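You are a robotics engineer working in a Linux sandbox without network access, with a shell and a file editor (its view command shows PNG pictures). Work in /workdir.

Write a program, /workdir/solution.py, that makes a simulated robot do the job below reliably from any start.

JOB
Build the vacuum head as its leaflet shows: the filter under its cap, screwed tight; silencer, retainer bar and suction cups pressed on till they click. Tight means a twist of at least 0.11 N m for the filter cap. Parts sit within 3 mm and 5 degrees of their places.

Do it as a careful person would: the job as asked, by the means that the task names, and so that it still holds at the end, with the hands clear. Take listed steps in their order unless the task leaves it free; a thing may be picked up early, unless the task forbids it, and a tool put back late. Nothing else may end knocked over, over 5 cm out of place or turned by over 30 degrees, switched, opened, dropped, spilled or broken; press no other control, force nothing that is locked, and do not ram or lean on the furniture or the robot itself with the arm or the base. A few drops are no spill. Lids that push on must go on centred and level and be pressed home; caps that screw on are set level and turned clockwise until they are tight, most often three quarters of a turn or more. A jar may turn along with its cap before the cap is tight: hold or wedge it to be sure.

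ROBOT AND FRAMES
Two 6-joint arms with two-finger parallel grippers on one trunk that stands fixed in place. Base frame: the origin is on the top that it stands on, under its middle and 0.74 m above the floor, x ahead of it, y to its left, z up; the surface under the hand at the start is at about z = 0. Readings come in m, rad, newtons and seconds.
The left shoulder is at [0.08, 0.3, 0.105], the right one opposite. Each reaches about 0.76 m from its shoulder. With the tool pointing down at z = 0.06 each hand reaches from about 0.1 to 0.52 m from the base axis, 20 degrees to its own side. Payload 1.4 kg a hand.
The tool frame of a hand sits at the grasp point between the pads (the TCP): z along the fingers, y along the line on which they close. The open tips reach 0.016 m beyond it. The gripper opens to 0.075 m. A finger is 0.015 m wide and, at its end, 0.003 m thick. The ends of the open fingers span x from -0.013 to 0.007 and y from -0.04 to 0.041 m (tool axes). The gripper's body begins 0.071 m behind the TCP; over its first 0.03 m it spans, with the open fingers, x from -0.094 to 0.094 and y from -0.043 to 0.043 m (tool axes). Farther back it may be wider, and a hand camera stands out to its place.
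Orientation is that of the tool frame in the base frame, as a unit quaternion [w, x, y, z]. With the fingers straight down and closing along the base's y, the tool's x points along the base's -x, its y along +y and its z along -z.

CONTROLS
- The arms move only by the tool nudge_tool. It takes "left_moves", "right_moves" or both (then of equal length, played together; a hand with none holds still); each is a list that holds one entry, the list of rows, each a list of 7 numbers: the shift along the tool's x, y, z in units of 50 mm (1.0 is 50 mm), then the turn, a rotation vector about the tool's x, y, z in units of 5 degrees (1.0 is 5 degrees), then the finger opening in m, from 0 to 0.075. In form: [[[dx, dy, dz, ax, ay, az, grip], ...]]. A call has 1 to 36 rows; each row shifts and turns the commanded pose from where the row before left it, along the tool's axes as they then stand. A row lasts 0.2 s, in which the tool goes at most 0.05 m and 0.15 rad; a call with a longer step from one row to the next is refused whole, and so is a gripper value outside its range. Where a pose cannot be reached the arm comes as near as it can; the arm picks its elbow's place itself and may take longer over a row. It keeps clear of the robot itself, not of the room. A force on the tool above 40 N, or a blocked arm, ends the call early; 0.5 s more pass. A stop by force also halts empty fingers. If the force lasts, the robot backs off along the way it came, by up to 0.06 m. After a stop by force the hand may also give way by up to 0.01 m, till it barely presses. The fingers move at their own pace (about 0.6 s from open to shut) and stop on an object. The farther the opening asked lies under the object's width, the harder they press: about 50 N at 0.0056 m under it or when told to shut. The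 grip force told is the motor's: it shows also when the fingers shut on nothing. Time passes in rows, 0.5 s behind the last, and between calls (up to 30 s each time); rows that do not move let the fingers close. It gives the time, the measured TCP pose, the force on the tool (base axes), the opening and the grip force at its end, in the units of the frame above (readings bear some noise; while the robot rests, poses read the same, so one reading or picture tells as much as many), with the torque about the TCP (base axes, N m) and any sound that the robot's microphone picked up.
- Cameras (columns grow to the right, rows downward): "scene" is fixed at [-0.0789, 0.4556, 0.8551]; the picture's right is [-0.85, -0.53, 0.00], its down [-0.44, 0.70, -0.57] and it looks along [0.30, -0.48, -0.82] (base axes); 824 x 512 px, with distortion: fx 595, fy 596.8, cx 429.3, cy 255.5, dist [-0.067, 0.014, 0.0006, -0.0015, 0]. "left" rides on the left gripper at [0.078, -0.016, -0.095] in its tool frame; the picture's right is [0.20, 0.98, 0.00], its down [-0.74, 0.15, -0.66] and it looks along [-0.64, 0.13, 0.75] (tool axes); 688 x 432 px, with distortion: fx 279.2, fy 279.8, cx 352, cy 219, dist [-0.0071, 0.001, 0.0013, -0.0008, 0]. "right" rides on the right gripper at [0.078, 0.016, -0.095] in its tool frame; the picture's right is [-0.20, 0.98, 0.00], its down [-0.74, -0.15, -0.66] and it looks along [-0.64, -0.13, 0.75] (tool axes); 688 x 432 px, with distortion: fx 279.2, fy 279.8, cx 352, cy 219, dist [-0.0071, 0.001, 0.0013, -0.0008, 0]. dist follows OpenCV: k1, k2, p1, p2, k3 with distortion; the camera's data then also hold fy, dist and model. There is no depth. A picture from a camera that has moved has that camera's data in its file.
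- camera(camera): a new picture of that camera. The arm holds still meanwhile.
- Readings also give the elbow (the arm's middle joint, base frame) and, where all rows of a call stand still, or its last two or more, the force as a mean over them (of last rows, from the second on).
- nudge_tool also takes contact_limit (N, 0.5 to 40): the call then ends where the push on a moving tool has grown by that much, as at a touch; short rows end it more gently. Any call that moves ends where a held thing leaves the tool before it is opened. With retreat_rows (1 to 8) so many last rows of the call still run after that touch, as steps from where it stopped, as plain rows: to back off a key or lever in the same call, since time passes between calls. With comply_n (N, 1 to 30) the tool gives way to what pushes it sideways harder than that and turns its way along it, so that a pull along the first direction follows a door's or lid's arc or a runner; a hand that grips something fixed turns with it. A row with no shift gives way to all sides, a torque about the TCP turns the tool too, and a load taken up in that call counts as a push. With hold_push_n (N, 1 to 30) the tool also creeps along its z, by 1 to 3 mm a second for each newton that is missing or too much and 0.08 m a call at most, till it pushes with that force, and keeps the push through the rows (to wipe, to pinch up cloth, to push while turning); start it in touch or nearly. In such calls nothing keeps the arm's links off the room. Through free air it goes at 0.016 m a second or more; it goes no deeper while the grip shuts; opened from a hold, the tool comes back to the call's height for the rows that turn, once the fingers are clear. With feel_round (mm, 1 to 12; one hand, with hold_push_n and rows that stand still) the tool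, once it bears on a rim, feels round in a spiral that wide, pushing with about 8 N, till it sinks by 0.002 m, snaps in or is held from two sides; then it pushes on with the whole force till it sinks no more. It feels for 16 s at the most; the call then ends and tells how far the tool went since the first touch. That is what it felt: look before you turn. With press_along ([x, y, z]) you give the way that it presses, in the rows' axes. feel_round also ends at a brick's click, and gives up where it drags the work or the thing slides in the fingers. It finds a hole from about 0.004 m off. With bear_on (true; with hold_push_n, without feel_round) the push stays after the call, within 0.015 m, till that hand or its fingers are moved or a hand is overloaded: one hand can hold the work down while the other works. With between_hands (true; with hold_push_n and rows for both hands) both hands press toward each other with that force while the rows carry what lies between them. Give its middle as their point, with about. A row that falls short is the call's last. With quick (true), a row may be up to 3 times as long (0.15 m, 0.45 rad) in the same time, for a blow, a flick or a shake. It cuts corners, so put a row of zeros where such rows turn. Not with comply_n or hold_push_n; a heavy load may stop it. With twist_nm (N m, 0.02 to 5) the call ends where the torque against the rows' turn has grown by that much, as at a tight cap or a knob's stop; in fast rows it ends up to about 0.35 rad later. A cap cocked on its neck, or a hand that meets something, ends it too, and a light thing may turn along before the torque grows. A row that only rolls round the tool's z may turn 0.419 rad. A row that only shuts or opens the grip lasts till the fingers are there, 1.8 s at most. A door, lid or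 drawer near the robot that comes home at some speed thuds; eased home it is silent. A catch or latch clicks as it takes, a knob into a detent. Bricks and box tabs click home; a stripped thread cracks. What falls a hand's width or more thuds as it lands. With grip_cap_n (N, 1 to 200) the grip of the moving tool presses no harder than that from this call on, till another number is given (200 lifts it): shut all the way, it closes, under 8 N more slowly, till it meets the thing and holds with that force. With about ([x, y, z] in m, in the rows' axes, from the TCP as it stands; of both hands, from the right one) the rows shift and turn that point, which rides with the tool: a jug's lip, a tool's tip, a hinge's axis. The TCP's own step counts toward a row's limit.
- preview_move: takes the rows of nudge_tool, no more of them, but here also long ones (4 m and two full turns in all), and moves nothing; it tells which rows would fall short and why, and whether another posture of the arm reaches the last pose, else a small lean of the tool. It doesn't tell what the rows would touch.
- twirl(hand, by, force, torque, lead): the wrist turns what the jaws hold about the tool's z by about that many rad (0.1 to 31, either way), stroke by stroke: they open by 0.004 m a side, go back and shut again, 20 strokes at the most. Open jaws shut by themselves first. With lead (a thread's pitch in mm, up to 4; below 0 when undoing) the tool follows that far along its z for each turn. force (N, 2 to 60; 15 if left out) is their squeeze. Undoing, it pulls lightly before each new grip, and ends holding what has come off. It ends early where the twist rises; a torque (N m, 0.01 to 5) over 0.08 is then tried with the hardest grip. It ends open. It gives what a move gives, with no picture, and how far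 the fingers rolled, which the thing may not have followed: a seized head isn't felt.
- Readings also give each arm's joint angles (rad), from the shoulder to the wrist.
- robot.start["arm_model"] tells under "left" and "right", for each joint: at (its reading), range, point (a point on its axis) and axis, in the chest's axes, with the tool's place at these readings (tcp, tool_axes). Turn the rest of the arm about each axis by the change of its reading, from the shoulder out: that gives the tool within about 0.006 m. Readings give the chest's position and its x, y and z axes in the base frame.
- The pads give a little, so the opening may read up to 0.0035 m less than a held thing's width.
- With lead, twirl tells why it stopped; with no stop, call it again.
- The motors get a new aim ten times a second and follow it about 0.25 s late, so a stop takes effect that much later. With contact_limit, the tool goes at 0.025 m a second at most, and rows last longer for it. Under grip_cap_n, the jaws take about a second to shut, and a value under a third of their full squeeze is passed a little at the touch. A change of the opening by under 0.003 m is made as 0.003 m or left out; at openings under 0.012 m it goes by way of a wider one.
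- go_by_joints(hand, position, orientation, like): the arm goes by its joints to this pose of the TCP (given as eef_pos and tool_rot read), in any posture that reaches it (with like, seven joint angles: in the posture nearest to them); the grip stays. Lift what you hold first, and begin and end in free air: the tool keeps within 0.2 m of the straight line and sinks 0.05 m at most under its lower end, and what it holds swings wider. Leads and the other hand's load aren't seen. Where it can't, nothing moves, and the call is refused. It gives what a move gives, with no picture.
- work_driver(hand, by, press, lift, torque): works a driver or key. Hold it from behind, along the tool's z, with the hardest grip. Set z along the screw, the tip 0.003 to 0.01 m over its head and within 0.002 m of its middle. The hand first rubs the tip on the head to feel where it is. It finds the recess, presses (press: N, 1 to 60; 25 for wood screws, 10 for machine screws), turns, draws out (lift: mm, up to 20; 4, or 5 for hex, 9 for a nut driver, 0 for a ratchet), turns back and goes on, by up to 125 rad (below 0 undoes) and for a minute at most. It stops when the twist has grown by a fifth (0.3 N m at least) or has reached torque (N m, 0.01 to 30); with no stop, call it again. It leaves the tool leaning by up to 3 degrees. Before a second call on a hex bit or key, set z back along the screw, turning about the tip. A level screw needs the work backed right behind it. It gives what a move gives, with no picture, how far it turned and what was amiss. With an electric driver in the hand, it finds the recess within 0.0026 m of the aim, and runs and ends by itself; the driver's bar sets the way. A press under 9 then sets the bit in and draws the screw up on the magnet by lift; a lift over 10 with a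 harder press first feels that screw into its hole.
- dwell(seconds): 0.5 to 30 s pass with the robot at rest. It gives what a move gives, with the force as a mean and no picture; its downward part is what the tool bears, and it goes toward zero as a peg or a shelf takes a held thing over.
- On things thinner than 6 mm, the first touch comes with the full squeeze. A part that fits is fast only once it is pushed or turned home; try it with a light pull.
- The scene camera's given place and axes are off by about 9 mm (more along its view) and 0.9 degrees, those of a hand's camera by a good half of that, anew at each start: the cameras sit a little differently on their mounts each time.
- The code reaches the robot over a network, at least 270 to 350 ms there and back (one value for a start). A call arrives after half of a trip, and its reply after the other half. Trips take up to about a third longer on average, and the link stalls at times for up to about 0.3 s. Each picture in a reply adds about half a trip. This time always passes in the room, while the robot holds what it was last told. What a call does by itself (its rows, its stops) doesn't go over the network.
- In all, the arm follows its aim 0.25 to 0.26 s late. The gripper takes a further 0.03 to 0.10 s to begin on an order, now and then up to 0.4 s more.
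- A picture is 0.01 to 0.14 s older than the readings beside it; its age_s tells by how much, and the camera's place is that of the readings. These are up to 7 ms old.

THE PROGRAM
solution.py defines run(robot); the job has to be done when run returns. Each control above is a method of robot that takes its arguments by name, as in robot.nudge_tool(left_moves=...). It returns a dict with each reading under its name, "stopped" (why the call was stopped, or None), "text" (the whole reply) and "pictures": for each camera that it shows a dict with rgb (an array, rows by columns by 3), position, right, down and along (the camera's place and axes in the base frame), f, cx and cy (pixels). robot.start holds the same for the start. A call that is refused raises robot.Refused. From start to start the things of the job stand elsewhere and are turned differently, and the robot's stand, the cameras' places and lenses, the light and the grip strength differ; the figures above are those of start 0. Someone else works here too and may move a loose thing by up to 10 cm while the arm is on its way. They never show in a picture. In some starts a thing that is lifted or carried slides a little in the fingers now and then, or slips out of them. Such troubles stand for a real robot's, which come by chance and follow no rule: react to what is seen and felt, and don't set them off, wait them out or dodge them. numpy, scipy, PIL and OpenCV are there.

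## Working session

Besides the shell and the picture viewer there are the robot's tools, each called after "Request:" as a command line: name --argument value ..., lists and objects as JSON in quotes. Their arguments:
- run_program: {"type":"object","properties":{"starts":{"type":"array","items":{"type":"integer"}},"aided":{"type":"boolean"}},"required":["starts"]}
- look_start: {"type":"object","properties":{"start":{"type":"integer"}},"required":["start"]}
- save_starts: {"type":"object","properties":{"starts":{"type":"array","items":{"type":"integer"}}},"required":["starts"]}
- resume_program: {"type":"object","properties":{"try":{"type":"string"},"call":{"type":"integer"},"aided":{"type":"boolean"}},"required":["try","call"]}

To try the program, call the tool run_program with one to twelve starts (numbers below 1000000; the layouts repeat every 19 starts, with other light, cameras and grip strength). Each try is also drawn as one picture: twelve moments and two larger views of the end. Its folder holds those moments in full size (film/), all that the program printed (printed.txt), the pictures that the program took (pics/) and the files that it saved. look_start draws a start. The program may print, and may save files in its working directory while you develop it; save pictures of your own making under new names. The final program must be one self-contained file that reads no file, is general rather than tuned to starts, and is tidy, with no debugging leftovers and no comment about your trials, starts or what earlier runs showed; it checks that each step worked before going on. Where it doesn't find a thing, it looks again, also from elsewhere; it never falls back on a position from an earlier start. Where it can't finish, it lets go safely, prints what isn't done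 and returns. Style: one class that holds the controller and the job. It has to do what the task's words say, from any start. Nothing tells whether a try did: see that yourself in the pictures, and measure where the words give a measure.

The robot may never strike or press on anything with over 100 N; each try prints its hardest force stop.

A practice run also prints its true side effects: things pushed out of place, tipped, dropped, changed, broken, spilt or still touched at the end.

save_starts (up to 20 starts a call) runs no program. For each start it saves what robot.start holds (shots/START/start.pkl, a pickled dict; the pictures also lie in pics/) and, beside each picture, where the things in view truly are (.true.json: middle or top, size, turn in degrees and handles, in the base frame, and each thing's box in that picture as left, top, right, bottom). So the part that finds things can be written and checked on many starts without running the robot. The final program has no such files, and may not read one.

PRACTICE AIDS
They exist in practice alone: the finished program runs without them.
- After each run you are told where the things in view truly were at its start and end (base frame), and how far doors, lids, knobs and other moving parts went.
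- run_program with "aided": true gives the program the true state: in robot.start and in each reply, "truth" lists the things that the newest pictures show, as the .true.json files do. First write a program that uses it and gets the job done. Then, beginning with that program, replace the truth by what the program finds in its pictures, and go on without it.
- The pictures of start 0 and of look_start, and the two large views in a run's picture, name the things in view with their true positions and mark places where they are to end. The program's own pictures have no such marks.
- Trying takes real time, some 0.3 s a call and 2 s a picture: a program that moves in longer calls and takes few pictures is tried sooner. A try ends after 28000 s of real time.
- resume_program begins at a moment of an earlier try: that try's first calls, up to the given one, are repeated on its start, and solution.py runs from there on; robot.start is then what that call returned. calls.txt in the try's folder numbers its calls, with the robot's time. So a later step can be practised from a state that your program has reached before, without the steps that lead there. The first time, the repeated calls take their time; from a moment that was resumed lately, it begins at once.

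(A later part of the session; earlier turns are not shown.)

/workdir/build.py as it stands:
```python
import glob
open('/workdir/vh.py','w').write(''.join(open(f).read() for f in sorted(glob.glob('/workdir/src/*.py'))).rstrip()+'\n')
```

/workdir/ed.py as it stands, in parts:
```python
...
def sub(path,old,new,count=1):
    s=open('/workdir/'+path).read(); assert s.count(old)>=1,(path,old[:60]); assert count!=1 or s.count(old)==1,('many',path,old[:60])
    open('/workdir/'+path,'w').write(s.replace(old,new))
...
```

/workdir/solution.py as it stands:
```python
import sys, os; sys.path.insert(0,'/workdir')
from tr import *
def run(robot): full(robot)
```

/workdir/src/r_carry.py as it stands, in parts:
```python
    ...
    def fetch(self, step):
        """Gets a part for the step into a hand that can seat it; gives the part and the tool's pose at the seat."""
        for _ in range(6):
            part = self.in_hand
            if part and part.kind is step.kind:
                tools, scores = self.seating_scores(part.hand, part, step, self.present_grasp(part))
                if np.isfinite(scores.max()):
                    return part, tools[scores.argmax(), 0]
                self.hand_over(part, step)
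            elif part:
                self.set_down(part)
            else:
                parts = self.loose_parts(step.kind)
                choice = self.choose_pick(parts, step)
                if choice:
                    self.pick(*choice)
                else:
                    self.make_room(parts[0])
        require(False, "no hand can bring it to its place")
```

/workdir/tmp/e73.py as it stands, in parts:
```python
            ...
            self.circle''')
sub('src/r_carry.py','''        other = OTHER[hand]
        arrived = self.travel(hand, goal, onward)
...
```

```bash
cd /workdir && cat > tmp/e75.py <<'E'
from ed import *
sub('src/r_carry.py','''                if np.isfinite(scores.max()):
                    return part, tools[scores.argmax(), 0]
''','''                scores += self.setbacks * self.random.uniform(0, 0.3, scores.shape)
                if np.isfinite(scores.max()):
                    return part, tools[scores.argmax(), 0]
''')
E
PYTHONPATH=. python3 tmp/e75.py && python3 build.py; sed -n 200,411p src/m_ctrl.py; cat src/n_survey.py src/o_map.py
```

```text
            if np.sqrt(rank).is_integer() and leg(first, second) is not None:
                yield arm_frames(hand, np.vstack([leg(0, first), leg(first, second), leg(second, 1)]))[-1]

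    def detours(self, hand, start, end, count=300):
        """Random postures above and round the straight way between two postures, most of them near its ends."""
        share, size = self.random.uniform([-0.7, 0.1], [1.7, 1], (count, 2)).T
        east, north, up, back = size * self.random.uniform([-0.08, -0.08, 0, 0], [0.08, 0.08, 0.16, 0.06], (count, 4)).T
        poses = arm_frames(hand, start + np.outer(np.clip(share, 0, 1), end - start))[-1]
        joints = arm_joints(hand, shift(east, north, up) @ poses @ shift(z=-back))[0]
        return np.clip(joints + self.random.normal(0, 0.2 * size, (6, count)).T, JOINT_LOW + 0.08, JOINT_HIGH - 0.08)

    def allowed(self, hand, poses):
        """Asks the robot whether the arm can follow true poses; bars a pose at which it would meet its body."""
        poses = poses[np.linspace(len(poses) - 1, 0, min(len(poses), 36)).astype(int)[::-1]]
        text = self.robot.preview_move(**self.moves(hand, self.as_read(hand, poses), self.grip[hand]))["text"]
        clash = re.search(r"row (\d+): the arm would meet the robot's body", text)
        if clash:
            self.barred[hand].append(poses[int(clash[1]) - 1])
        return "would meet" not in text and shortfall(text) < 0.004

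    # ------------------------------------------------------------ moving

    def take_reply(self, reply):
        """Keeps the readings, and notes whether the part in hand was heard to snap home or to pop off."""
        self.reading = reply
        sounds = re.findall("snap|click|pop", " ".join(re.findall("^heard.*", reply["text"], re.MULTILINE)))
        if sounds and self.in_hand:
            self.in_hand.fast = sounds[-1] != "pop"
        return reply

    def moves(self, hand, targets, opening):
        """The rows that lead through poses as the arm reads them."""
        poses = np.concatenate([[self.command[hand]], targets])
        steps = to_step(inverse(poses[:-1]) @ poses[1:]) / np.repeat([0.05, 5 * DEG], 3)
        return {hand + "_moves": [np.c_[steps, np.full(len(steps), opening)].tolist()]}

    def send(self, hand, targets, **options):
        """Moves through poses as the arm reads them, one row each; tells whether it was stopped on the way."""
        for first in range(0, len(targets), 36):
            chunk = targets[first:first + 36]
            reply = self.take_reply(self.robot.nudge_tool(**self.moves(hand, chunk, self.grip[hand]), **options))
            stopped = bool(reply["stopped"]) or shortfall(reply["text"]) > 0.004
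            self.command[hand] = self.read_pose(hand) if stopped else chunk[-1]
            if stopped:
                return True
        return False

    def follow(self, hand, poses, stride=0.04, rest=1, ending=(), **options):
        """Moves along true poses in rows of at most stride metres (one value, or one for each), then rests."""
        fine, strides = [self.command[hand]], []
        for target, longest in zip(self.as_read(hand, np.asarray(poses)), np.broadcast_to(stride, len(poses))):
            count = 1 + int(4 * row_size(fine[-1], target, longest))
            fine += list(between(fine[-1], target, count))
            strides += [longest] * count
        targets = fine[:1]
        for here, following, longest in zip(fine[1:], fine[2:], strides[1:]):
            if row_size(targets[-1], following, longest) > 1:
                targets.append(here)
        targets += [fine[-1], *ending]
        return self.send(hand, np.array(targets[1:] + targets[-1:] * rest), **options)

    def slide(self, hand, goal, stride=0.012, **options):
        """Moves straight to a true pose."""
        return self.follow(hand, between(self.tool(hand), goal, 4), stride, **options)

    def travel(self, hand, goal, onward=()):
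        """Goes to a true pose round and slowly past things, if the arm can then go onward; tells whether it did."""
        ways = chain(islice(self.routes(hand, goal, False), 3), islice(self.routes(hand, goal, True), 2))
        way = next((way for way in ways if self.allowed(hand, np.array([*way, *onward]))), None)
        if way is None:
            return False
        gaps = self.clearance(hand, way, self.opening(hand), self.obstacles(), self.load_balls(hand))
        if self.follow(hand, way, np.clip(1.5 * gaps, 0.012, 0.04), ending=self.swing_in(hand, goal)):
            return False
        self.keep_step(hand)
        return True

    def keep_step(self, hand):
        """Draws the record of the command toward the reading of a free hand, as the robot's aim drifts under load."""
        self.command[hand] = between(self.command[hand], self.read_pose(hand), 2)[0]

    def swing_in(self, hand, goal):
        """The rows that end a move with the first joint turning one way, which takes up its play."""
        pivot = shift(SHOULDER[0], SHOULDER[1] * SIDE[hand])
        swings = turn("z", np.array([-0.012, -0.012, -0.006, 0]))
        return list(pivot @ swings @ inverse(pivot) @ self.as_read(hand, goal))

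    def set_grip(self, hand, opening, squeeze=None):
        options = {} if squeeze in (None, self.squeeze[hand]) else {"grip_cap_n": squeeze}
        self.squeeze[hand] = squeeze or self.squeeze[hand]
        self.grip[hand] = min(opening, FULL_OPENING)
        self.send(hand, np.array([self.command[hand]] * 2), **options)

    # ------------------------------------------------------------ looking and calibrating

    def photograph(self, hand):
        view = make_view(self.robot.camera(camera=hand)["pictures"][hand])
        view.hand, view.opening = hand, self.opening(hand)
        view.joints = arm_joints(hand, view.pose @ inverse(MOUNT[hand]))[0]
        view.other = self.command[OTHER[hand]], self.opening(OTHER[hand])
        view.fix, view.anchored = np.eye(4), False
        self.locate(view)
        return view

    def locate(self, view):
        """Brings a view's camera pose and the hands that block it in line with the calibration."""
        view.tool = true_tool(view.hand, view.joints, self.errors[view.hand]) @ view.fix
        view.pose = view.tool @ self.mount[view.hand]
        other = OTHER[view.hand]
        other_tool = self.corrected(other, view.other[0])
        view.hands = [placed(view.tool, solid) - [0, 0, 0, 0.001]
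                      for solid in hand_shape(view.hand, round(view.opening / MM)).solids[:-1]]
        view.hands += [placed(other_tool, solid) - [0, 0, 0, 0.002]
                       for solid in hand_shape(other, round(view.other[1] / MM)).solids]
        view.blockers = view.hands

    def part_solids(self, without=None):
        return [placed(self.part_pose(part), solid) for part in self.parts if part is not without
                for solid in part.kind.solids]

    def screens(self, without=None):
        """The things on the bench that may hide something, apart from the body and one part."""
        boards = [placed(board.pose, solid) for board in self.boards for solid in board.kind.solids]
        return self.part_solids(without) + [solid + [0, 0, 0, 0.002] for solid in boards + self.cloth]

    def part_view(self, view, part=None):
        """The view with all that may hide a part among its blockers."""
        body = [placed(self.body, solid) + [0, 0, 0, 0.0005] for solid in BODY_SOLIDS[1:]]
        return changed(view, blockers=view.hands + self.screens(part) + body)

    def body_view(self, view):
        """The view with all that may hide the body among its blockers."""
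        return changed(view, blockers=view.hands + self.screens())

    def fit_mount(self, hand, views):
        """Finds how the camera sits on the hand from the outline of the fingers."""
        fixed = [changed(view, pose=MOUNT[hand], blockers=[]) for view in views]
        outline, guess = finger_outline(views[0].opening), np.eye(4)
        starts = [guess] + [slide_onto_edges(view, outline, guess, 30) for view in fixed[:3]]
        fits = [fit_outline(fixed, outline, guess, [0.006] * 3 + [0.005] * 3, (16, 10, 6, 4, 3, 2, 2), start)
                for start in starts]
        self.mount[hand] = inverse(max(fits, key=lambda fit: fit.quality).pose) @ MOUNT[hand]

    def track_body(self, view):
        """Fits the body in a view, starting from where it is thought to be."""
        view = self.body_view(view)
        settled = sum(sighting.hand == view.hand for sighting in self.sightings) >= 4
        if settled:
            fit = fit_outline([view], body_outline, self.body, [0.004] * 3 + [0.015] * 3, (4, 3, 2, 2))
            if fit.quality > 0.65:
                return fit
        start = slide_onto_edges(view, body_outline, self.body, 12 if settled else 36)
        return fit_outline([view], body_outline, self.body, [0.012] * 3 + [0.05] * 3, (9, 6, 4, 3, 2, 2), start)

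    def search_body(self, view):
        """Seeks the body anywhere in a view."""
        fits = [fit_outline([view], body_outline, shift(z=z) @ guess, [0.012] * 3 + [0.06] * 3, (12, 9, 6, 4, 3, 2))
                for guess in body_guesses(view) for z in (0, -0.012, 0.012)]
        return max(fits, key=lambda fit: fit.quality * (fit.count > 150), default=NO_FIT)

    def note_sighting(self, view, fit):
        """Keeps a good fit of the body as a measurement for the calibration."""
        if fit.quality < 0.65 or fit.count < 90:
            return False
        relative = inverse(view.pose) @ fit.pose
        lever = inverse(fit.pose) @ view.tool[:, 3]
        carry = np.eye(6)
        carry[:3, 3:] = -np.cross(lever[:3], np.eye(3))
        covariance = (np.linalg.inv(fit.information + np.eye(6))
                      + carry @ np.diag(np.repeat([0.0004, 0.002], 3) ** 2) @ carry.T)
        self.sightings.append(Record(hand=view.hand, joints=view.joints, relative=relative,
                                     place=len(self.body_places) - 1,
                                     whiten=np.linalg.cholesky(np.linalg.inv(covariance)).T))
        return True

    def calibrate(self):
        """Solves for the errors of both arms and the place of the body from all sightings."""
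        size = len(ARM_ERROR_SPREAD)
        groups = [(k, hand, [s for s in self.sightings if s.hand == hand]) for k, hand in enumerate(SIDE)]
        groups = [(k, hand, np.array([s.joints for s in seen]), inverse(np.array([s.relative for s in seen])),
                   np.array([s.whiten for s in seen]), [s.place for s in seen]) for k, hand, seen in groups if seen]

        def bodies(x):
            east, north, yaw = x[2 * size:].reshape(-1, 3).T * 0.01
            return np.array(self.body_places) @ shift(east, north) @ turn("z", yaw)

        def misfits(x):
            found = []
            for k, hand, joints, measured, whiten, places in groups:
                cameras = true_tool(hand, joints, x[k * size:(k + 1) * size] * ARM_ERROR_SPREAD) @ self.mount[hand]
                found.append(np.einsum("nij,nj->ni", whiten, to_step(measured @ inverse(cameras) @ bodies(x)[places])))
            return np.vstack(found)

        x = np.r_[np.concatenate([self.errors[hand] / ARM_ERROR_SPREAD for hand in SIDE]),
                  np.zeros(3 * len(self.body_places))]
        prior = np.r_[np.ones(2 * size), np.full(3 * len(self.body_places), 1e-4)]
        for _ in range(2):
            misfit = misfits(x)
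            slopes = np.stack([(misfits(x + 1e-4 * step) - misfit) / 1e-4 for step in np.eye(len(x))], -1)
            weights = np.ones(len(misfit))
            for _ in range(4):
                weighted = slopes * weights[:, None, None]
                step = -np.linalg.solve(np.einsum("nij,nik->jk", weighted, slopes) + np.diag(prior),
                                        np.einsum("nij,ni->j", weighted, misfit) + prior * x)
                weights = 1 / (1 + ((misfit + slopes @ step) ** 2).sum(1) / 25)
            x = x + step
        self.body_places = list(bodies(x))
        for k, hand in enumerate(SIDE):
            self.errors[hand] = x[k * size:(k + 1) * size] * ARM_ERROR_SPREAD
        for view in self.views:
            self.locate(view)

    def look_from(self, hand, poses):
        """Takes a picture from the first of the poses to which there is a way, and keeps it; None if there is none."""
        if not any(self.travel(hand, pose) for pose in poses):
            return None
        self.views.append(self.photograph(hand))
        return self.views[-1]

    def park(self, hand):
        pose = hand_pose((0.22, 0.42 * SIDE[hand], 0.17), 0.4 * SIDE[hand], 10 * DEG)
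        return row_size(self.tool(hand), pose, 0.02) < 1 or self.travel(hand, pose)

    def make_way_for(self, hand):
        """Parks the other hand, after this one if that is in its way; tells whether it did."""
        return self.park(OTHER[hand]) or self.park(hand) and self.park(OTHER[hand])

    def sight_body(self, view):
        """Uses a view for the calibration if the body shows well in it."""
        return self.note_sighting(view, self.track_body(view))

    def find_body(self, views):
        """Finds the body in the views, near its last place or else anywhere, and calibrates with them."""
        for find, enough in ((self.track_body, 70), (self.search_body, 150))[not self.body_places:]:
            fit = max(map(find, views), key=lambda fit: (fit.quality > 0.65) * fit.quality * min(fit.count, 300))
            if fit.quality > 0.65 and fit.count > enough:
                break
        else:
            require(False, "the body is nowhere to be seen")
        self.body_places.append(level(fit.pose, 0.0))
        for _ in range(3):
            views = [view for view in views if not self.sight_body(view)]
            if self.sightings:
                self.calibrate()

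    def circle_body(self, hand):
        """Looks at the body with many postures of the arm, which shows the errors of its joints."""
        centre = self.body[:3, 3] + TOP * UP
        bearing = np.arctan2(centre[1] - SHOULDER[1] * SIDE[hand], centre[0] - SHOULDER[0])
        for pitch, swing, roll, distance in CIRCLING:
            aim = hand_pose(centre, bearing + swing * DEG, pitch * DEG) @ turn("z", roll * DEG)
            poses = np.array([aim @ shift(x, y, -distance - back) for back in (0, 0.02, -0.02)
                              for x, y in ((0.03, 0), (0.06, 0), (0.03, 0.04), (0.03, -0.04), (0.0, 0))])
            gaps = self.clearance(hand, poses, FULL_OPENING, self.obstacles(), other=self.other_balls(hand))
            poses = poses[(self.slack(hand, poses) > 0.03) & (gaps > 0.025) & (poses[:, 2, 3] > 0.11)]
            view = self.look_from(hand, poses[:1])
            if view is not None and self.sight_body(view):
                self.calibrate()

    def survey(self, wide=False):
        """Looks over the bench with both hands, calibrates them and finds what is on it."""
        first, spots = not self.body_places, np.array(SURVEY + SURVEY_BEHIND * wide)
        spots += [0.015, 0.015, 0.005, 12, 4] * self.random.uniform(-1, 1, spots.shape) * bool(self.views)
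        self.views = []
        for hand, side in SIDE.items():
            if self.views or not first:
                self.make_way_for(hand)
            if not self.held[hand]:
                self.set_grip(hand, FULL_OPENING)
            views = [self.look_from(hand, [hand_pose((x, y * side, z - sink), heading * side * DEG, pitch * DEG)
                                           for sink in (0, 0.015, 0.03)]) for x, y, z, heading, pitch in spots]
            require(any(views), "the way is blocked")
            if first:
                self.fit_mount(hand, [view for view in views if view])
        for view in self.views:
            self.locate(view)
        self.find_body(self.views)
        for hand in ("right", "left")[:2 * first]:
            self.make_way_for(hand)
            self.circle_body(hand)
        self.map_bench(self.views)
        self.outdated = False

    def map_bench(self, views):
        """Finds the leaflets, the shirts, the boards and all loose parts in the views."""
        self.parts = [part for part in self.parts if part.hand or part.mounted]
        self.boards, self.cloth = [], []
        views = [shades for hand in SIDE
                 for shades in with_shades([self.part_view(view) for view in views if view.hand == hand])]
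        votes = vote(views)
        self.leaflets = find_leaflets(votes)
        self.cloth = find_cloth(votes, self.leaflets)
        solids = [self.leaflets, *self.cloth, *[placed(self.body, solid) for solid in BODY_SOLIDS]]
        self.boards = find_boards(votes, views, solids)
        solids += [placed(board.pose, solid) for board in self.boards for solid in (*board.kind.solids, LABEL)]
        for offset in SEARCH_SHIFTS:
            shirts = [] if offset[2] else [solid - [0, 0, 0, 0.003] for solid in self.cloth]
            if len(self.parts) < len(STEPS):
                self.seek_parts(views, solids + BASES, [self.leaflets, *shirts], shift(*offset))

    def seek_parts(self, views, solids, masks, frame):
        """Adds the missing parts that rest on a frame's floor outside the solids and show beside the masks."""
        back = inverse(frame)

        def in_frame(screens):
            screens = [placed(back, solid) for solid in screens]
            return [changed(view, pose=back @ view.pose,
                            blockers=[placed(back, solid) for solid in view.blockers] + screens) for view in views]

        votes = vote(in_frame(masks + self.part_solids()))
        for kind in (BAR, CAP, CUP, STEM, SILENCER, FILTER):
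            missing = sum(step.kind is kind for step in STEPS) - sum(part.kind is kind for part in self.parts)
            if missing:
                share = carved(votes[kind.name], [placed(back, solid) for solid in solids + self.part_solids()], 0.001)
                poses = find_parts(kind, share, in_frame(self.screens()), missing,
                                   lambda pose: self.doubt(kind, frame @ pose))
                self.parts += [Record(kind=kind, pose=frame @ pose, hand=None, mounted=False, fast=False, step=None)
                               for pose in poses]

    def doubt(self, kind, pose):
        """What speaks against a part lying so: it would sink in or float, may be a shirt's fold, or was not there."""
        balls, bench = move_balls(pose, kind.balls), self.obstacles()
        floors = [bench.solids[0], *[placed(board.pose, SLAB) for board in self.boards]]
        support = min(solid_gap(balls, bench.solids), ball_gap(balls, bench.balls))
        folds = sum(kind is STEM and solid_gap(balls, [shirt]) < -0.006 for shirt in self.cloth)
        misses = sum(np.linalg.norm(middle_of(kind, pose) - blank) < 0.015 for blank in self.blanks)
        return (solid_gap(balls, floors) < -0.006 or support > 0.01) + 0.3 * folds + 0.2 * misses

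    def loose_parts(self, kind):
        """The parts of a kind that lie about; looks over the bench anew, and then farther afield, if need be."""
        def known():
            return [part for part in self.parts if part.kind is kind and not part.mounted and not part.hand]

        if self.outdated:
            self.survey()
        if not known():
            self.survey(wide=True)
        require(known(), "it is nowhere to be seen")
        return known()

    def forget(self, part):
        self.parts = [other for other in self.parts if other is not part]
        self.outdated = True
```

```bash
cd /workdir && sed -n 1,36p src/a_geom.py; sed -n 140,203p src/a_geom.py; cat src/f_find.py
```

```text
"""Builds the vacuum head: filter, cap, silencer, four stems, retainer bar, four suction cups.

Poses are 4x4 matrices. The world is the base frame with the table top at z = 0. The arms' readings are
calibrated against pictures of the body, and parts are located by fitting their outlines to the pictures.
"""
import re
from contextlib import suppress
from functools import lru_cache
from itertools import chain, dropwhile, islice, product
from types import SimpleNamespace as Record

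import cv2
import numpy as np
from scipy.spatial import ConvexHull
from scipy.spatial.transform import Rotation

MM = 0.001
DEG = np.pi / 180
UP = np.array([0.0, 0.0, 1.0])
SIDE = {"left": 1, "right": -1}
OTHER = {"left": "right", "right": "left"}


def require(condition, setback):
    """Ends the present attempt at a step unless the condition holds."""
    if not condition:
        raise RuntimeError(setback)


def changed(record, **changes):
    """A copy of the record with some entries changed."""
    return Record(**{**vars(record), **changes})


# ---------------------------------------------------------------- geometry

    for solid in solids:
        near, far = points @ solid[:, :3].T + solid[:, 3], solid[:, :3] @ eye + solid[:, 3]
        cross = near / np.where(near == far, 1e-12, near - far)
        enter = np.where(near > 0, np.where(far > 0, 1.0, cross), 0.0).max(1)
        leave = np.where(far > 0, np.where(near > 0, 0.0, cross), 1.0).min(1)
        covered |= enter < leave
    return covered


# ---------------------------------------------------------------- arm

SHOULDER = (0.06, 0.3, 0.105)
SHOULDER_OFFSET, UPPER_ARM, FOREARM, FOREARM_BEND, WRIST = 0.02, 0.264, 0.2523, 0.2405, 0.074
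WRIST_TO_TCP = shift(0.044, 0.0, 0.1662)
JOINT_LOW = np.array([-2.0, -1.53, 0.04, -1.53, -1.53, -2.05])
JOINT_HIGH = np.array([2.0, 2.05, 3.05, 1.53, 1.53, 2.05])
JOINT_STIFFNESS = np.array([300.0, 300.0, 300.0, 10.0, 10.0, 10.0])  # N m for each rad


def arm_frames(hand, joints):
    """The frames of shoulder, elbow, forearm's end, wrist and tool for (stacks of) six joint angles."""
    q = np.moveaxis(np.asarray(joints), -1, 0)
    shoulder = (shift(SHOULDER[0], SHOULDER[1] * SIDE[hand], SHOULDER[2]) @ turn("z", q[0])
                @ shift(SHOULDER_OFFSET) @ turn("y", q[1]))
    elbow = shoulder @ shift(z=UPPER_ARM) @ turn("y", q[2] - FOREARM_BEND)
    end = elbow @ shift(z=FOREARM) @ turn("y", q[3] + FOREARM_BEND)
    wrist = end @ shift(z=WRIST) @ turn("x", q[4])
    return shoulder, elbow, end, wrist, wrist @ turn("z", q[5]) @ WRIST_TO_TCP


def arm_joints(hand, tool):
    """The joint angles for (stacks of) tool poses, and how far they stay inside their ranges."""
    wrist = tool @ inverse(WRIST_TO_TCP)
    x, y, z = np.moveaxis(wrist[..., :3, 3] - np.multiply(SHOULDER, [1, SIDE[hand], 1]), -1, 0)
    swing = np.arctan2(y, x)
    axes = turn("z", -swing) @ wrist
    pitch = (np.arctan2(axes[..., 0, 2], axes[..., 2, 2]) + np.pi / 2) % (2 * np.pi) - np.pi / 2
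    out, up = np.hypot(x, y) - SHOULDER_OFFSET - WRIST * np.sin(pitch), z - WRIST * np.cos(pitch)
    cosine = (out ** 2 + up ** 2 - UPPER_ARM ** 2 - FOREARM ** 2) / (2 * UPPER_ARM * FOREARM)
    bend = np.arccos(np.clip(cosine, -1, 1))
    lean = np.arctan2(out, up) - np.arctan2(FOREARM * np.sin(bend), UPPER_ARM + FOREARM * np.cos(bend))
    joints = np.stack([swing, lean, bend + FOREARM_BEND, pitch - lean - bend - FOREARM_BEND,
                       -np.arcsin(np.clip(axes[..., 1, 2], -1, 1)),
                       np.arctan2(axes[..., 1, 0], axes[..., 1, 1])], -1)
    slack = np.minimum(joints - JOINT_LOW, JOINT_HIGH - joints).min(-1)
    return joints, np.minimum(np.minimum(slack, 3 * (0.95 - cosine)), 5 * (np.hypot(x, y) - 0.07))


def true_tool(hand, joints, errors):
    """Where the tool truly is, given the errors of the joints' zeros, stiffness, arm's stand and hand."""
    shoulder, elbow, end, wrist, tool = arm_frames(hand, joints)
    weights = [(elbow, 1.2), (end, 0.9), (wrist, 0.4), (tool @ shift(-0.04, 0, -0.12), 0.7)]
    load = np.zeros(np.shape(joints))
    for k, (frame, axis) in enumerate([(shoulder, 1), (elbow, 1), (end, 1), (wrist, 0)]):
        lever = sum(mass * (place[..., :3, 3] - frame[..., :3, 3]) for place, mass in weights[k:])
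        load[..., k + 1] = -9.81 * np.cross(frame[..., :3, axis], lever)[..., 2]
    stand = shift(SHOULDER[0], SHOULDER[1] * SIDE[hand])
    bent = arm_frames(hand, joints + errors[:6] + errors[6:12] * load)[-1]
    return stand @ to_pose(errors[12:18]) @ inverse(stand) @ bent @ to_pose(errors[18:])


ARM_ERROR_SPREAD = np.r_[[0.03] * 6, 1e-6, 0.002, 0.003, 0.01, 0.02, 1e-6,
                         [0.006] * 3, [0.01] * 3, [0.0007] * 3, [0.005] * 3]



# ---------------------------------------------------------------- finding things

VOXEL = 0.004
VOXELS = np.stack(np.meshgrid(np.arange(0.08, 0.56, VOXEL), np.arange(-0.6, 0.6, VOXEL),
                              np.arange(VOXEL / 2, 0.072, VOXEL), indexing="ij"), -1).astype(np.float32)
# Shades are logarithms of lightness, of red over green and of yellow over blue, all relative to the table's.
SHADES = {"filter": (0.55, 0.05, 0.06), "filter cap": (-0.42, -0.5, 0.11), "silencer": (-0.75, 0.0, 0.0),
          "stem": (-0.4, 0.22, 0.95), "retainer bar": (-0.24, 0.78, 0.8), "suction cup": (-0.43, -0.44, -0.72),
          "teal": (-0.28, -0.42, -0.19), "table": (0.0, 0.0, 0.0), "plate": (-0.64, -0.1, -0.2)}
TO_SHADE = np.array([[1 / 3, 1, 0.5], [1 / 3, -1, 0.5], [1 / 3, 0, -1]], np.float32)


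def pixel_weights(view):
    """How much every fourth pixel tells about the bench: nothing if it shows a blocker, most if it looks down."""
    eye, pixels = view.pose[:3, 3], np.dstack(np.meshgrid(*(np.arange(2, size, 4) for size in view.rgb.shape[1::-1])))
    rays = np.dstack([(pixels - view.centre) / view.focal, np.ones(pixels.shape[:2])]) @ view.pose[:3, :3].T
    floor = eye + rays * (0.008 - eye[2]) / np.minimum(rays[..., 2:], -0.05)
    covered = hidden(floor.reshape(-1, 3), eye, view.blockers).reshape(floor.shape[:2]).astype(np.uint8)
    return np.maximum(-unit(rays)[..., 2] - 0.25, 0) * (cv2.dilate(covered, np.ones((3, 3))) == 0)


def with_shades(views):
    """Yields the views of one camera with each pixel's lightness and the number of its nearest shade."""
    pictures = [np.log(view.rgb + np.float32(12)) @ TO_SHADE for view in views]
    cast = np.median([picture[::8, ::8] for picture in pictures], (0, 1, 2))
    for view, picture in zip(views, pictures):
        shades = picture - cast
        grey = (np.abs(shades[2::4, 2::4, 1:]).max(-1) < 0.1) & (pixel_weights(view) > 0.2)
        shades[..., 0] -= np.median(shades[2::4, 2::4, 0][grey]) if grey.any() else 0
        light = np.clip(shades[..., 0], -0.5, 0.5)
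        around = cv2.medianBlur(np.uint8(np.clip(shades[2::4, 2::4, 0] * 100 + 128, 0, 255)), 25)
        shades[..., 0] -= np.maximum(cv2.resize((around - np.float32(128)) / 100, light.shape[::-1]), -0.3)
        distances = [(shades - np.float32(shade)) ** 2 @ np.float32([0.15, 1, 1]) for shade in SHADES.values()]
        yield changed(view, light=light, shades=np.argmin(distances, 0).astype(np.uint8))


def vote(views):
    """For each shade, the share of the views that show it at each voxel; under "light", the mean lightness."""
    points = VOXELS.reshape(-1, 3)
    sums = np.zeros((len(points), len(SHADES) + 2), np.float32)
    for view in views:
        pixels = project(view, points)
        seen = np.flatnonzero(inside(view, pixels))
        column, row = np.rint(pixels[seen]).astype(int).T
        weight = pixel_weights(view)[row // 4, column // 4]
        sums[seen, view.shades[row, column]] += weight
        sums[seen, -2] += weight * view.light[row, column]
        sums[seen, -1] += weight
    shares = (sums[:, :-1] / (sums[:, -1:] + 0.3)).T.reshape(-1, *VOXELS.shape[:3])
    return dict(zip([*SHADES, "light"], shares))


def voxel_values(volume, points):
    cells = np.clip(np.rint((points - VOXELS[0, 0, 0]) / VOXEL).astype(int), 0, np.array(volume.shape) - 1)
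    return volume[cells[..., 0], cells[..., 1], cells[..., 2]]


def carved(volume, solids, margin):
    """The volume with nothing left in and near the solids."""
    volume, cells = volume.copy(), np.nonzero(volume)
    volume[cells] *= outside(solids, VOXELS[cells], margin)
    return volume


def nearest_views(views, point, count):
    """The views that show a point best."""
    seen = [view for view in views if inside(view, project(view, point), 12)
            and not hidden(point[None], view.pose[:3, 3], view.blockers)[0]]
    return sorted(seen, key=lambda view: np.linalg.norm(view.pose[:3, 3] - point))[:count]


def find_leaflets(votes):
    """The half-space behind the leaflets, from their bright lower edge."""
    poses = np.array([shift(x) @ turn("z", yaw * DEG) for x in np.arange(0.38, 0.55, 0.002) for yaw in range(-5, 6)])
    front, behind = (voxel_values(votes["light"], apply(poses, corners(xs, np.arange(-0.4, 0.4, 0.01), [0])))
                     for xs in ([-0.004, -0.008], [0.002, 0.006]))
    return placed(poses[(behind - front).sum(1).argmax()], np.array([[-0.82, 0.0, 0.572, -0.002]]))


def find_cloth(votes, leaflets):
    """Solids round the folded shirts, which are teal or as yellow as brass."""
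    layer = ((votes["stem"] + votes["teal"])[..., 5] > 0.6) & outside([leaflets], VOXELS[..., 5, :])
    layer = cv2.morphologyEx(cv2.morphologyEx(layer.astype(np.uint8), cv2.MORPH_CLOSE, np.ones((3, 3))),
                             cv2.MORPH_OPEN, np.ones((9, 9)))
    count, patches = cv2.connectedComponents(layer)
    flats = [VOXELS[patches == k, 0, :2] for k in range(1, count)]
    return [hull(np.vstack([np.c_[flat, np.full(len(flat), z)] for z in (-0.01, 0.028)]))
            for flat in flats if len(flat) * VOXEL ** 2 > 0.003]


def find_boards(votes, views, solids):
    """The boards that show outside the solids, found by their bright labels and their outlines."""
    points = np.dstack([GRID, np.full(GRID.shape[:2], 0.007)])
    light = voxel_values(votes["light"], points)
    detail = np.clip(light - cv2.blur(light, (25, 25)), -0.2, 0.2) * outside(solids, points, 0.005)
    label = [(x, -0.062) for x in np.arange(-0.05, 0.051, 0.01)]
    edges = [(x, y) for x in (-0.103, 0.103) for y in (-0.05, 0, 0.05)] + [(x, -0.073) for x, _ in label[::2]]
    boards, kinds = [], [STEM_BOARD, CUP_BOARD]
    while kinds:
        guesses = best_placements(lambda angle: 1.5 * gathered(detail, label, angle) - gathered(
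            detail, edges + kinds[0].dark_spots, angle), np.arange(0, 360, 3) * DEG, 4)
        fits = [(fit_outline(nearest_views(views, guess[:3, 3] + 0.01 * UP, 6), kind.outline, guess @ turn("z", yaw),
                             [0.005, 0.005, 0.001, 0.005, 0.005, 0.05], (8, 5, 3, 2), wobble=0.0007), k)
                for guess, yaw, (k, kind) in product(guesses, (0, np.pi), enumerate(kinds))]
        fit, k = max(fits, key=lambda pair: pair[0].quality)
        if fit.quality < 0.45:
            break
        boards.append(Record(kind=kinds.pop(k), pose=level(fit.pose, 0.0)))
        detail *= outside([placed(boards[-1].pose, SLAB)], points)
    return boards


def resting_poses(kind):
    """The ways in which a part may stand, lie or lean on the table or a board, its middle over the origin."""
    attitudes, bases = turn("z", np.arange(0, 180, 6) * DEG), (0, 0.007, 0.014)
    if kind.round:
        attitudes, bases = np.concatenate([
            turn("z", np.arange(0, 360 if tilt % 180 else 1, 15) * DEG) @ turn("x", tilt * DEG)
            for tilt in (0, 60, 75, 90, 105, 120, 180) if tilt <= 90 or not kind.two_ended]), (0, 0.009)
    poses = attitudes @ shift(z=-kind.length / 2)
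    balls = move_balls(poses, kind.balls)
    return np.concatenate([shift(z=base - (balls[..., 2] - balls[..., 3]).min(1)) @ poses for base in bases])


def template(kind, pose):
    """Points inside a part, where it shows its shade, and points of a shell round them."""
    points = [apply(pose, spots) for spots in kind.template]
    lowest = max(points[0][:, 2].max() - kind.lit_depth, 0.0)
    return [spots[spots[:, 2] > lowest][:80] for spots in points]


def template_scores(share, kind, poses):
    """For each pose, shifted to each column of voxels, by how much the votes inside exceed those round it."""
    rim, (rows, columns, _) = 22, share.shape
    padded = np.pad(np.moveaxis(share, 2, 0), [(0, 2), (rim, rim), (rim, rim)], "edge")
    scores = np.zeros((len(poses), rows, columns), np.float32)
    for score, pose in zip(scores, poses):
        for points, sign in zip(template(kind, pose), (1, -1)):
            cells = np.rint(points / VOXEL + [rim, rim, -0.5]).astype(int)
            score += sign * sum(padded[z, x:x + rows, y:y + columns] for x, y, z in cells) / len(cells)
    return scores


def painted(view, kind):
    """The view with the pixels of the kind's shade in a colour that fits its look, and all others grey."""
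    colour = np.uint8(128 + 120 * (kind.look if kind.look.any() else BRIGHT))
    rgb = np.where((view.shades == list(SHADES).index(kind.name))[..., None], colour, np.uint8(128))
    return changed(view, rgb=cv2.GaussianBlur(rgb, (0, 0), 1.2))


def best_fit(kind, starts, views):
    """The best fit of a part from one of the poses, either way round, or from a little along its axis."""
    masks = [painted(view, kind) for view in views]

    def refined(pose, rough=True):
        lean = 0.02 if abs(pose[2, 2]) > 0.99 else 0.2
        spread = [0.005, 0.005, 0.004, lean, lean, 0.2]
        if rough:
            pose = fit_part(masks, kind, pose, np.eye(4), spread, 0.0007, (10, 6, 4)).pose
        return fit_part(views, kind, pose, np.eye(4), spread, 0.0007, (4, 3, 2))

    ways = [np.eye(4), shift(z=kind.length) @ turn("x", np.pi)][:1 if kind.two_ended else 2]
    fits = [refined(pose @ way) for pose, way in product(starts, ways)]
    best = max(fits, key=lambda fit: fit.quality)
    if best.quality < 0.8:
        fits += [refined(best.pose @ way @ shift(z=along * MM), False)
                 for way, along in product(ways, (-14, -10, -6, -3, 0, 3, 6, 10, 14))]
        fits.append(refined(max(fits, key=lambda fit: fit.quality * fit.count).pose, False))
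    most = max(fit.count for fit in fits)
    return max(fits, key=lambda fit: fit.quality * (fit.count / max(most, 1)) ** 0.3)


def find_parts(kind, share, views, count, doubt):
    """The poses of up to count parts of a kind, from the votes for its shade, the views and the doubt of a pose."""
    attitudes = resting_poses(kind)
    scores, columns = template_scores(share, kind, attitudes), VOXELS[..., 0, :2]
    found = []
    for _ in range(count + 6):
        if scores.max() < 0.1 or sum(merit > 1.15 for merit, _ in found) == count:
            break
        near = np.linalg.norm(columns - columns.reshape(-1, 2)[scores.max(0).argmax()], axis=-1) < 0.013
        poses = shift(*columns[near][scores[:, near].argmax(1)].T) @ attitudes
        starts = []
        for pose in poses[np.argsort(-scores[:, near].max(1) - (np.abs(poses[:, 2, 2]) > 0.99))]:
            if all(abs(pose[:3, 2] @ other[:3, 2]) < 0.85 for other in starts):
                starts.append(pose)
        scores[:, near] = 0
        seen = nearest_views(views, middle_of(kind, starts[0]), 7)
        if len(seen) < 3:
            continue
        fit = best_fit(kind, starts[:4], seen)
        inner, shell = template(kind, fit.pose)
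        if not len(inner):
            continue
        peak = voxel_values(share, inner).mean() - voxel_values(share, shell).mean()
        merit = fit.quality + peak - doubt(fit.pose)
        if fit.quality > 0.45 and peak > 0.15 and merit > 0.85:
            found.append((merit, fit.pose))
            share = carved(share, [placed(fit.pose, solid) for solid in kind.solids], 0.002)
            scores[:, np.linalg.norm(columns[..., None, :] - inner[::4, :2], axis=-1).min(-1) < 0.008] = 0
    return [pose for _, pose in sorted(found, key=lambda pair: -pair[0])[:count]]
```

```bash
cd /workdir && python3 build.py && awk 'length>120' vh.py; rm -rf tmp/src_045; cp -r src tmp/src_045; cp vh.py solution.py; cp vh.py tmp/final_045.py; grep -n "open(\|import \|print(" solution.py; python3 -m pyflakes solution.py 2>/dev/null
```

```text
6:import re
7:from contextlib import suppress
8:from functools import lru_cache
9:from itertools import chain, dropwhile, islice, product
10:from types import SimpleNamespace as Record
12:import cv2
13:import numpy as np
14:from scipy.spatial import ConvexHull
15:from scipy.spatial.transform import Rotation
2080:                print(f"{step.kind.name}: {setback}")
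2095:        print("Not done: " + ", ".join(step.kind.name for step in undone) if undone else "The vacuum head is built.")
```

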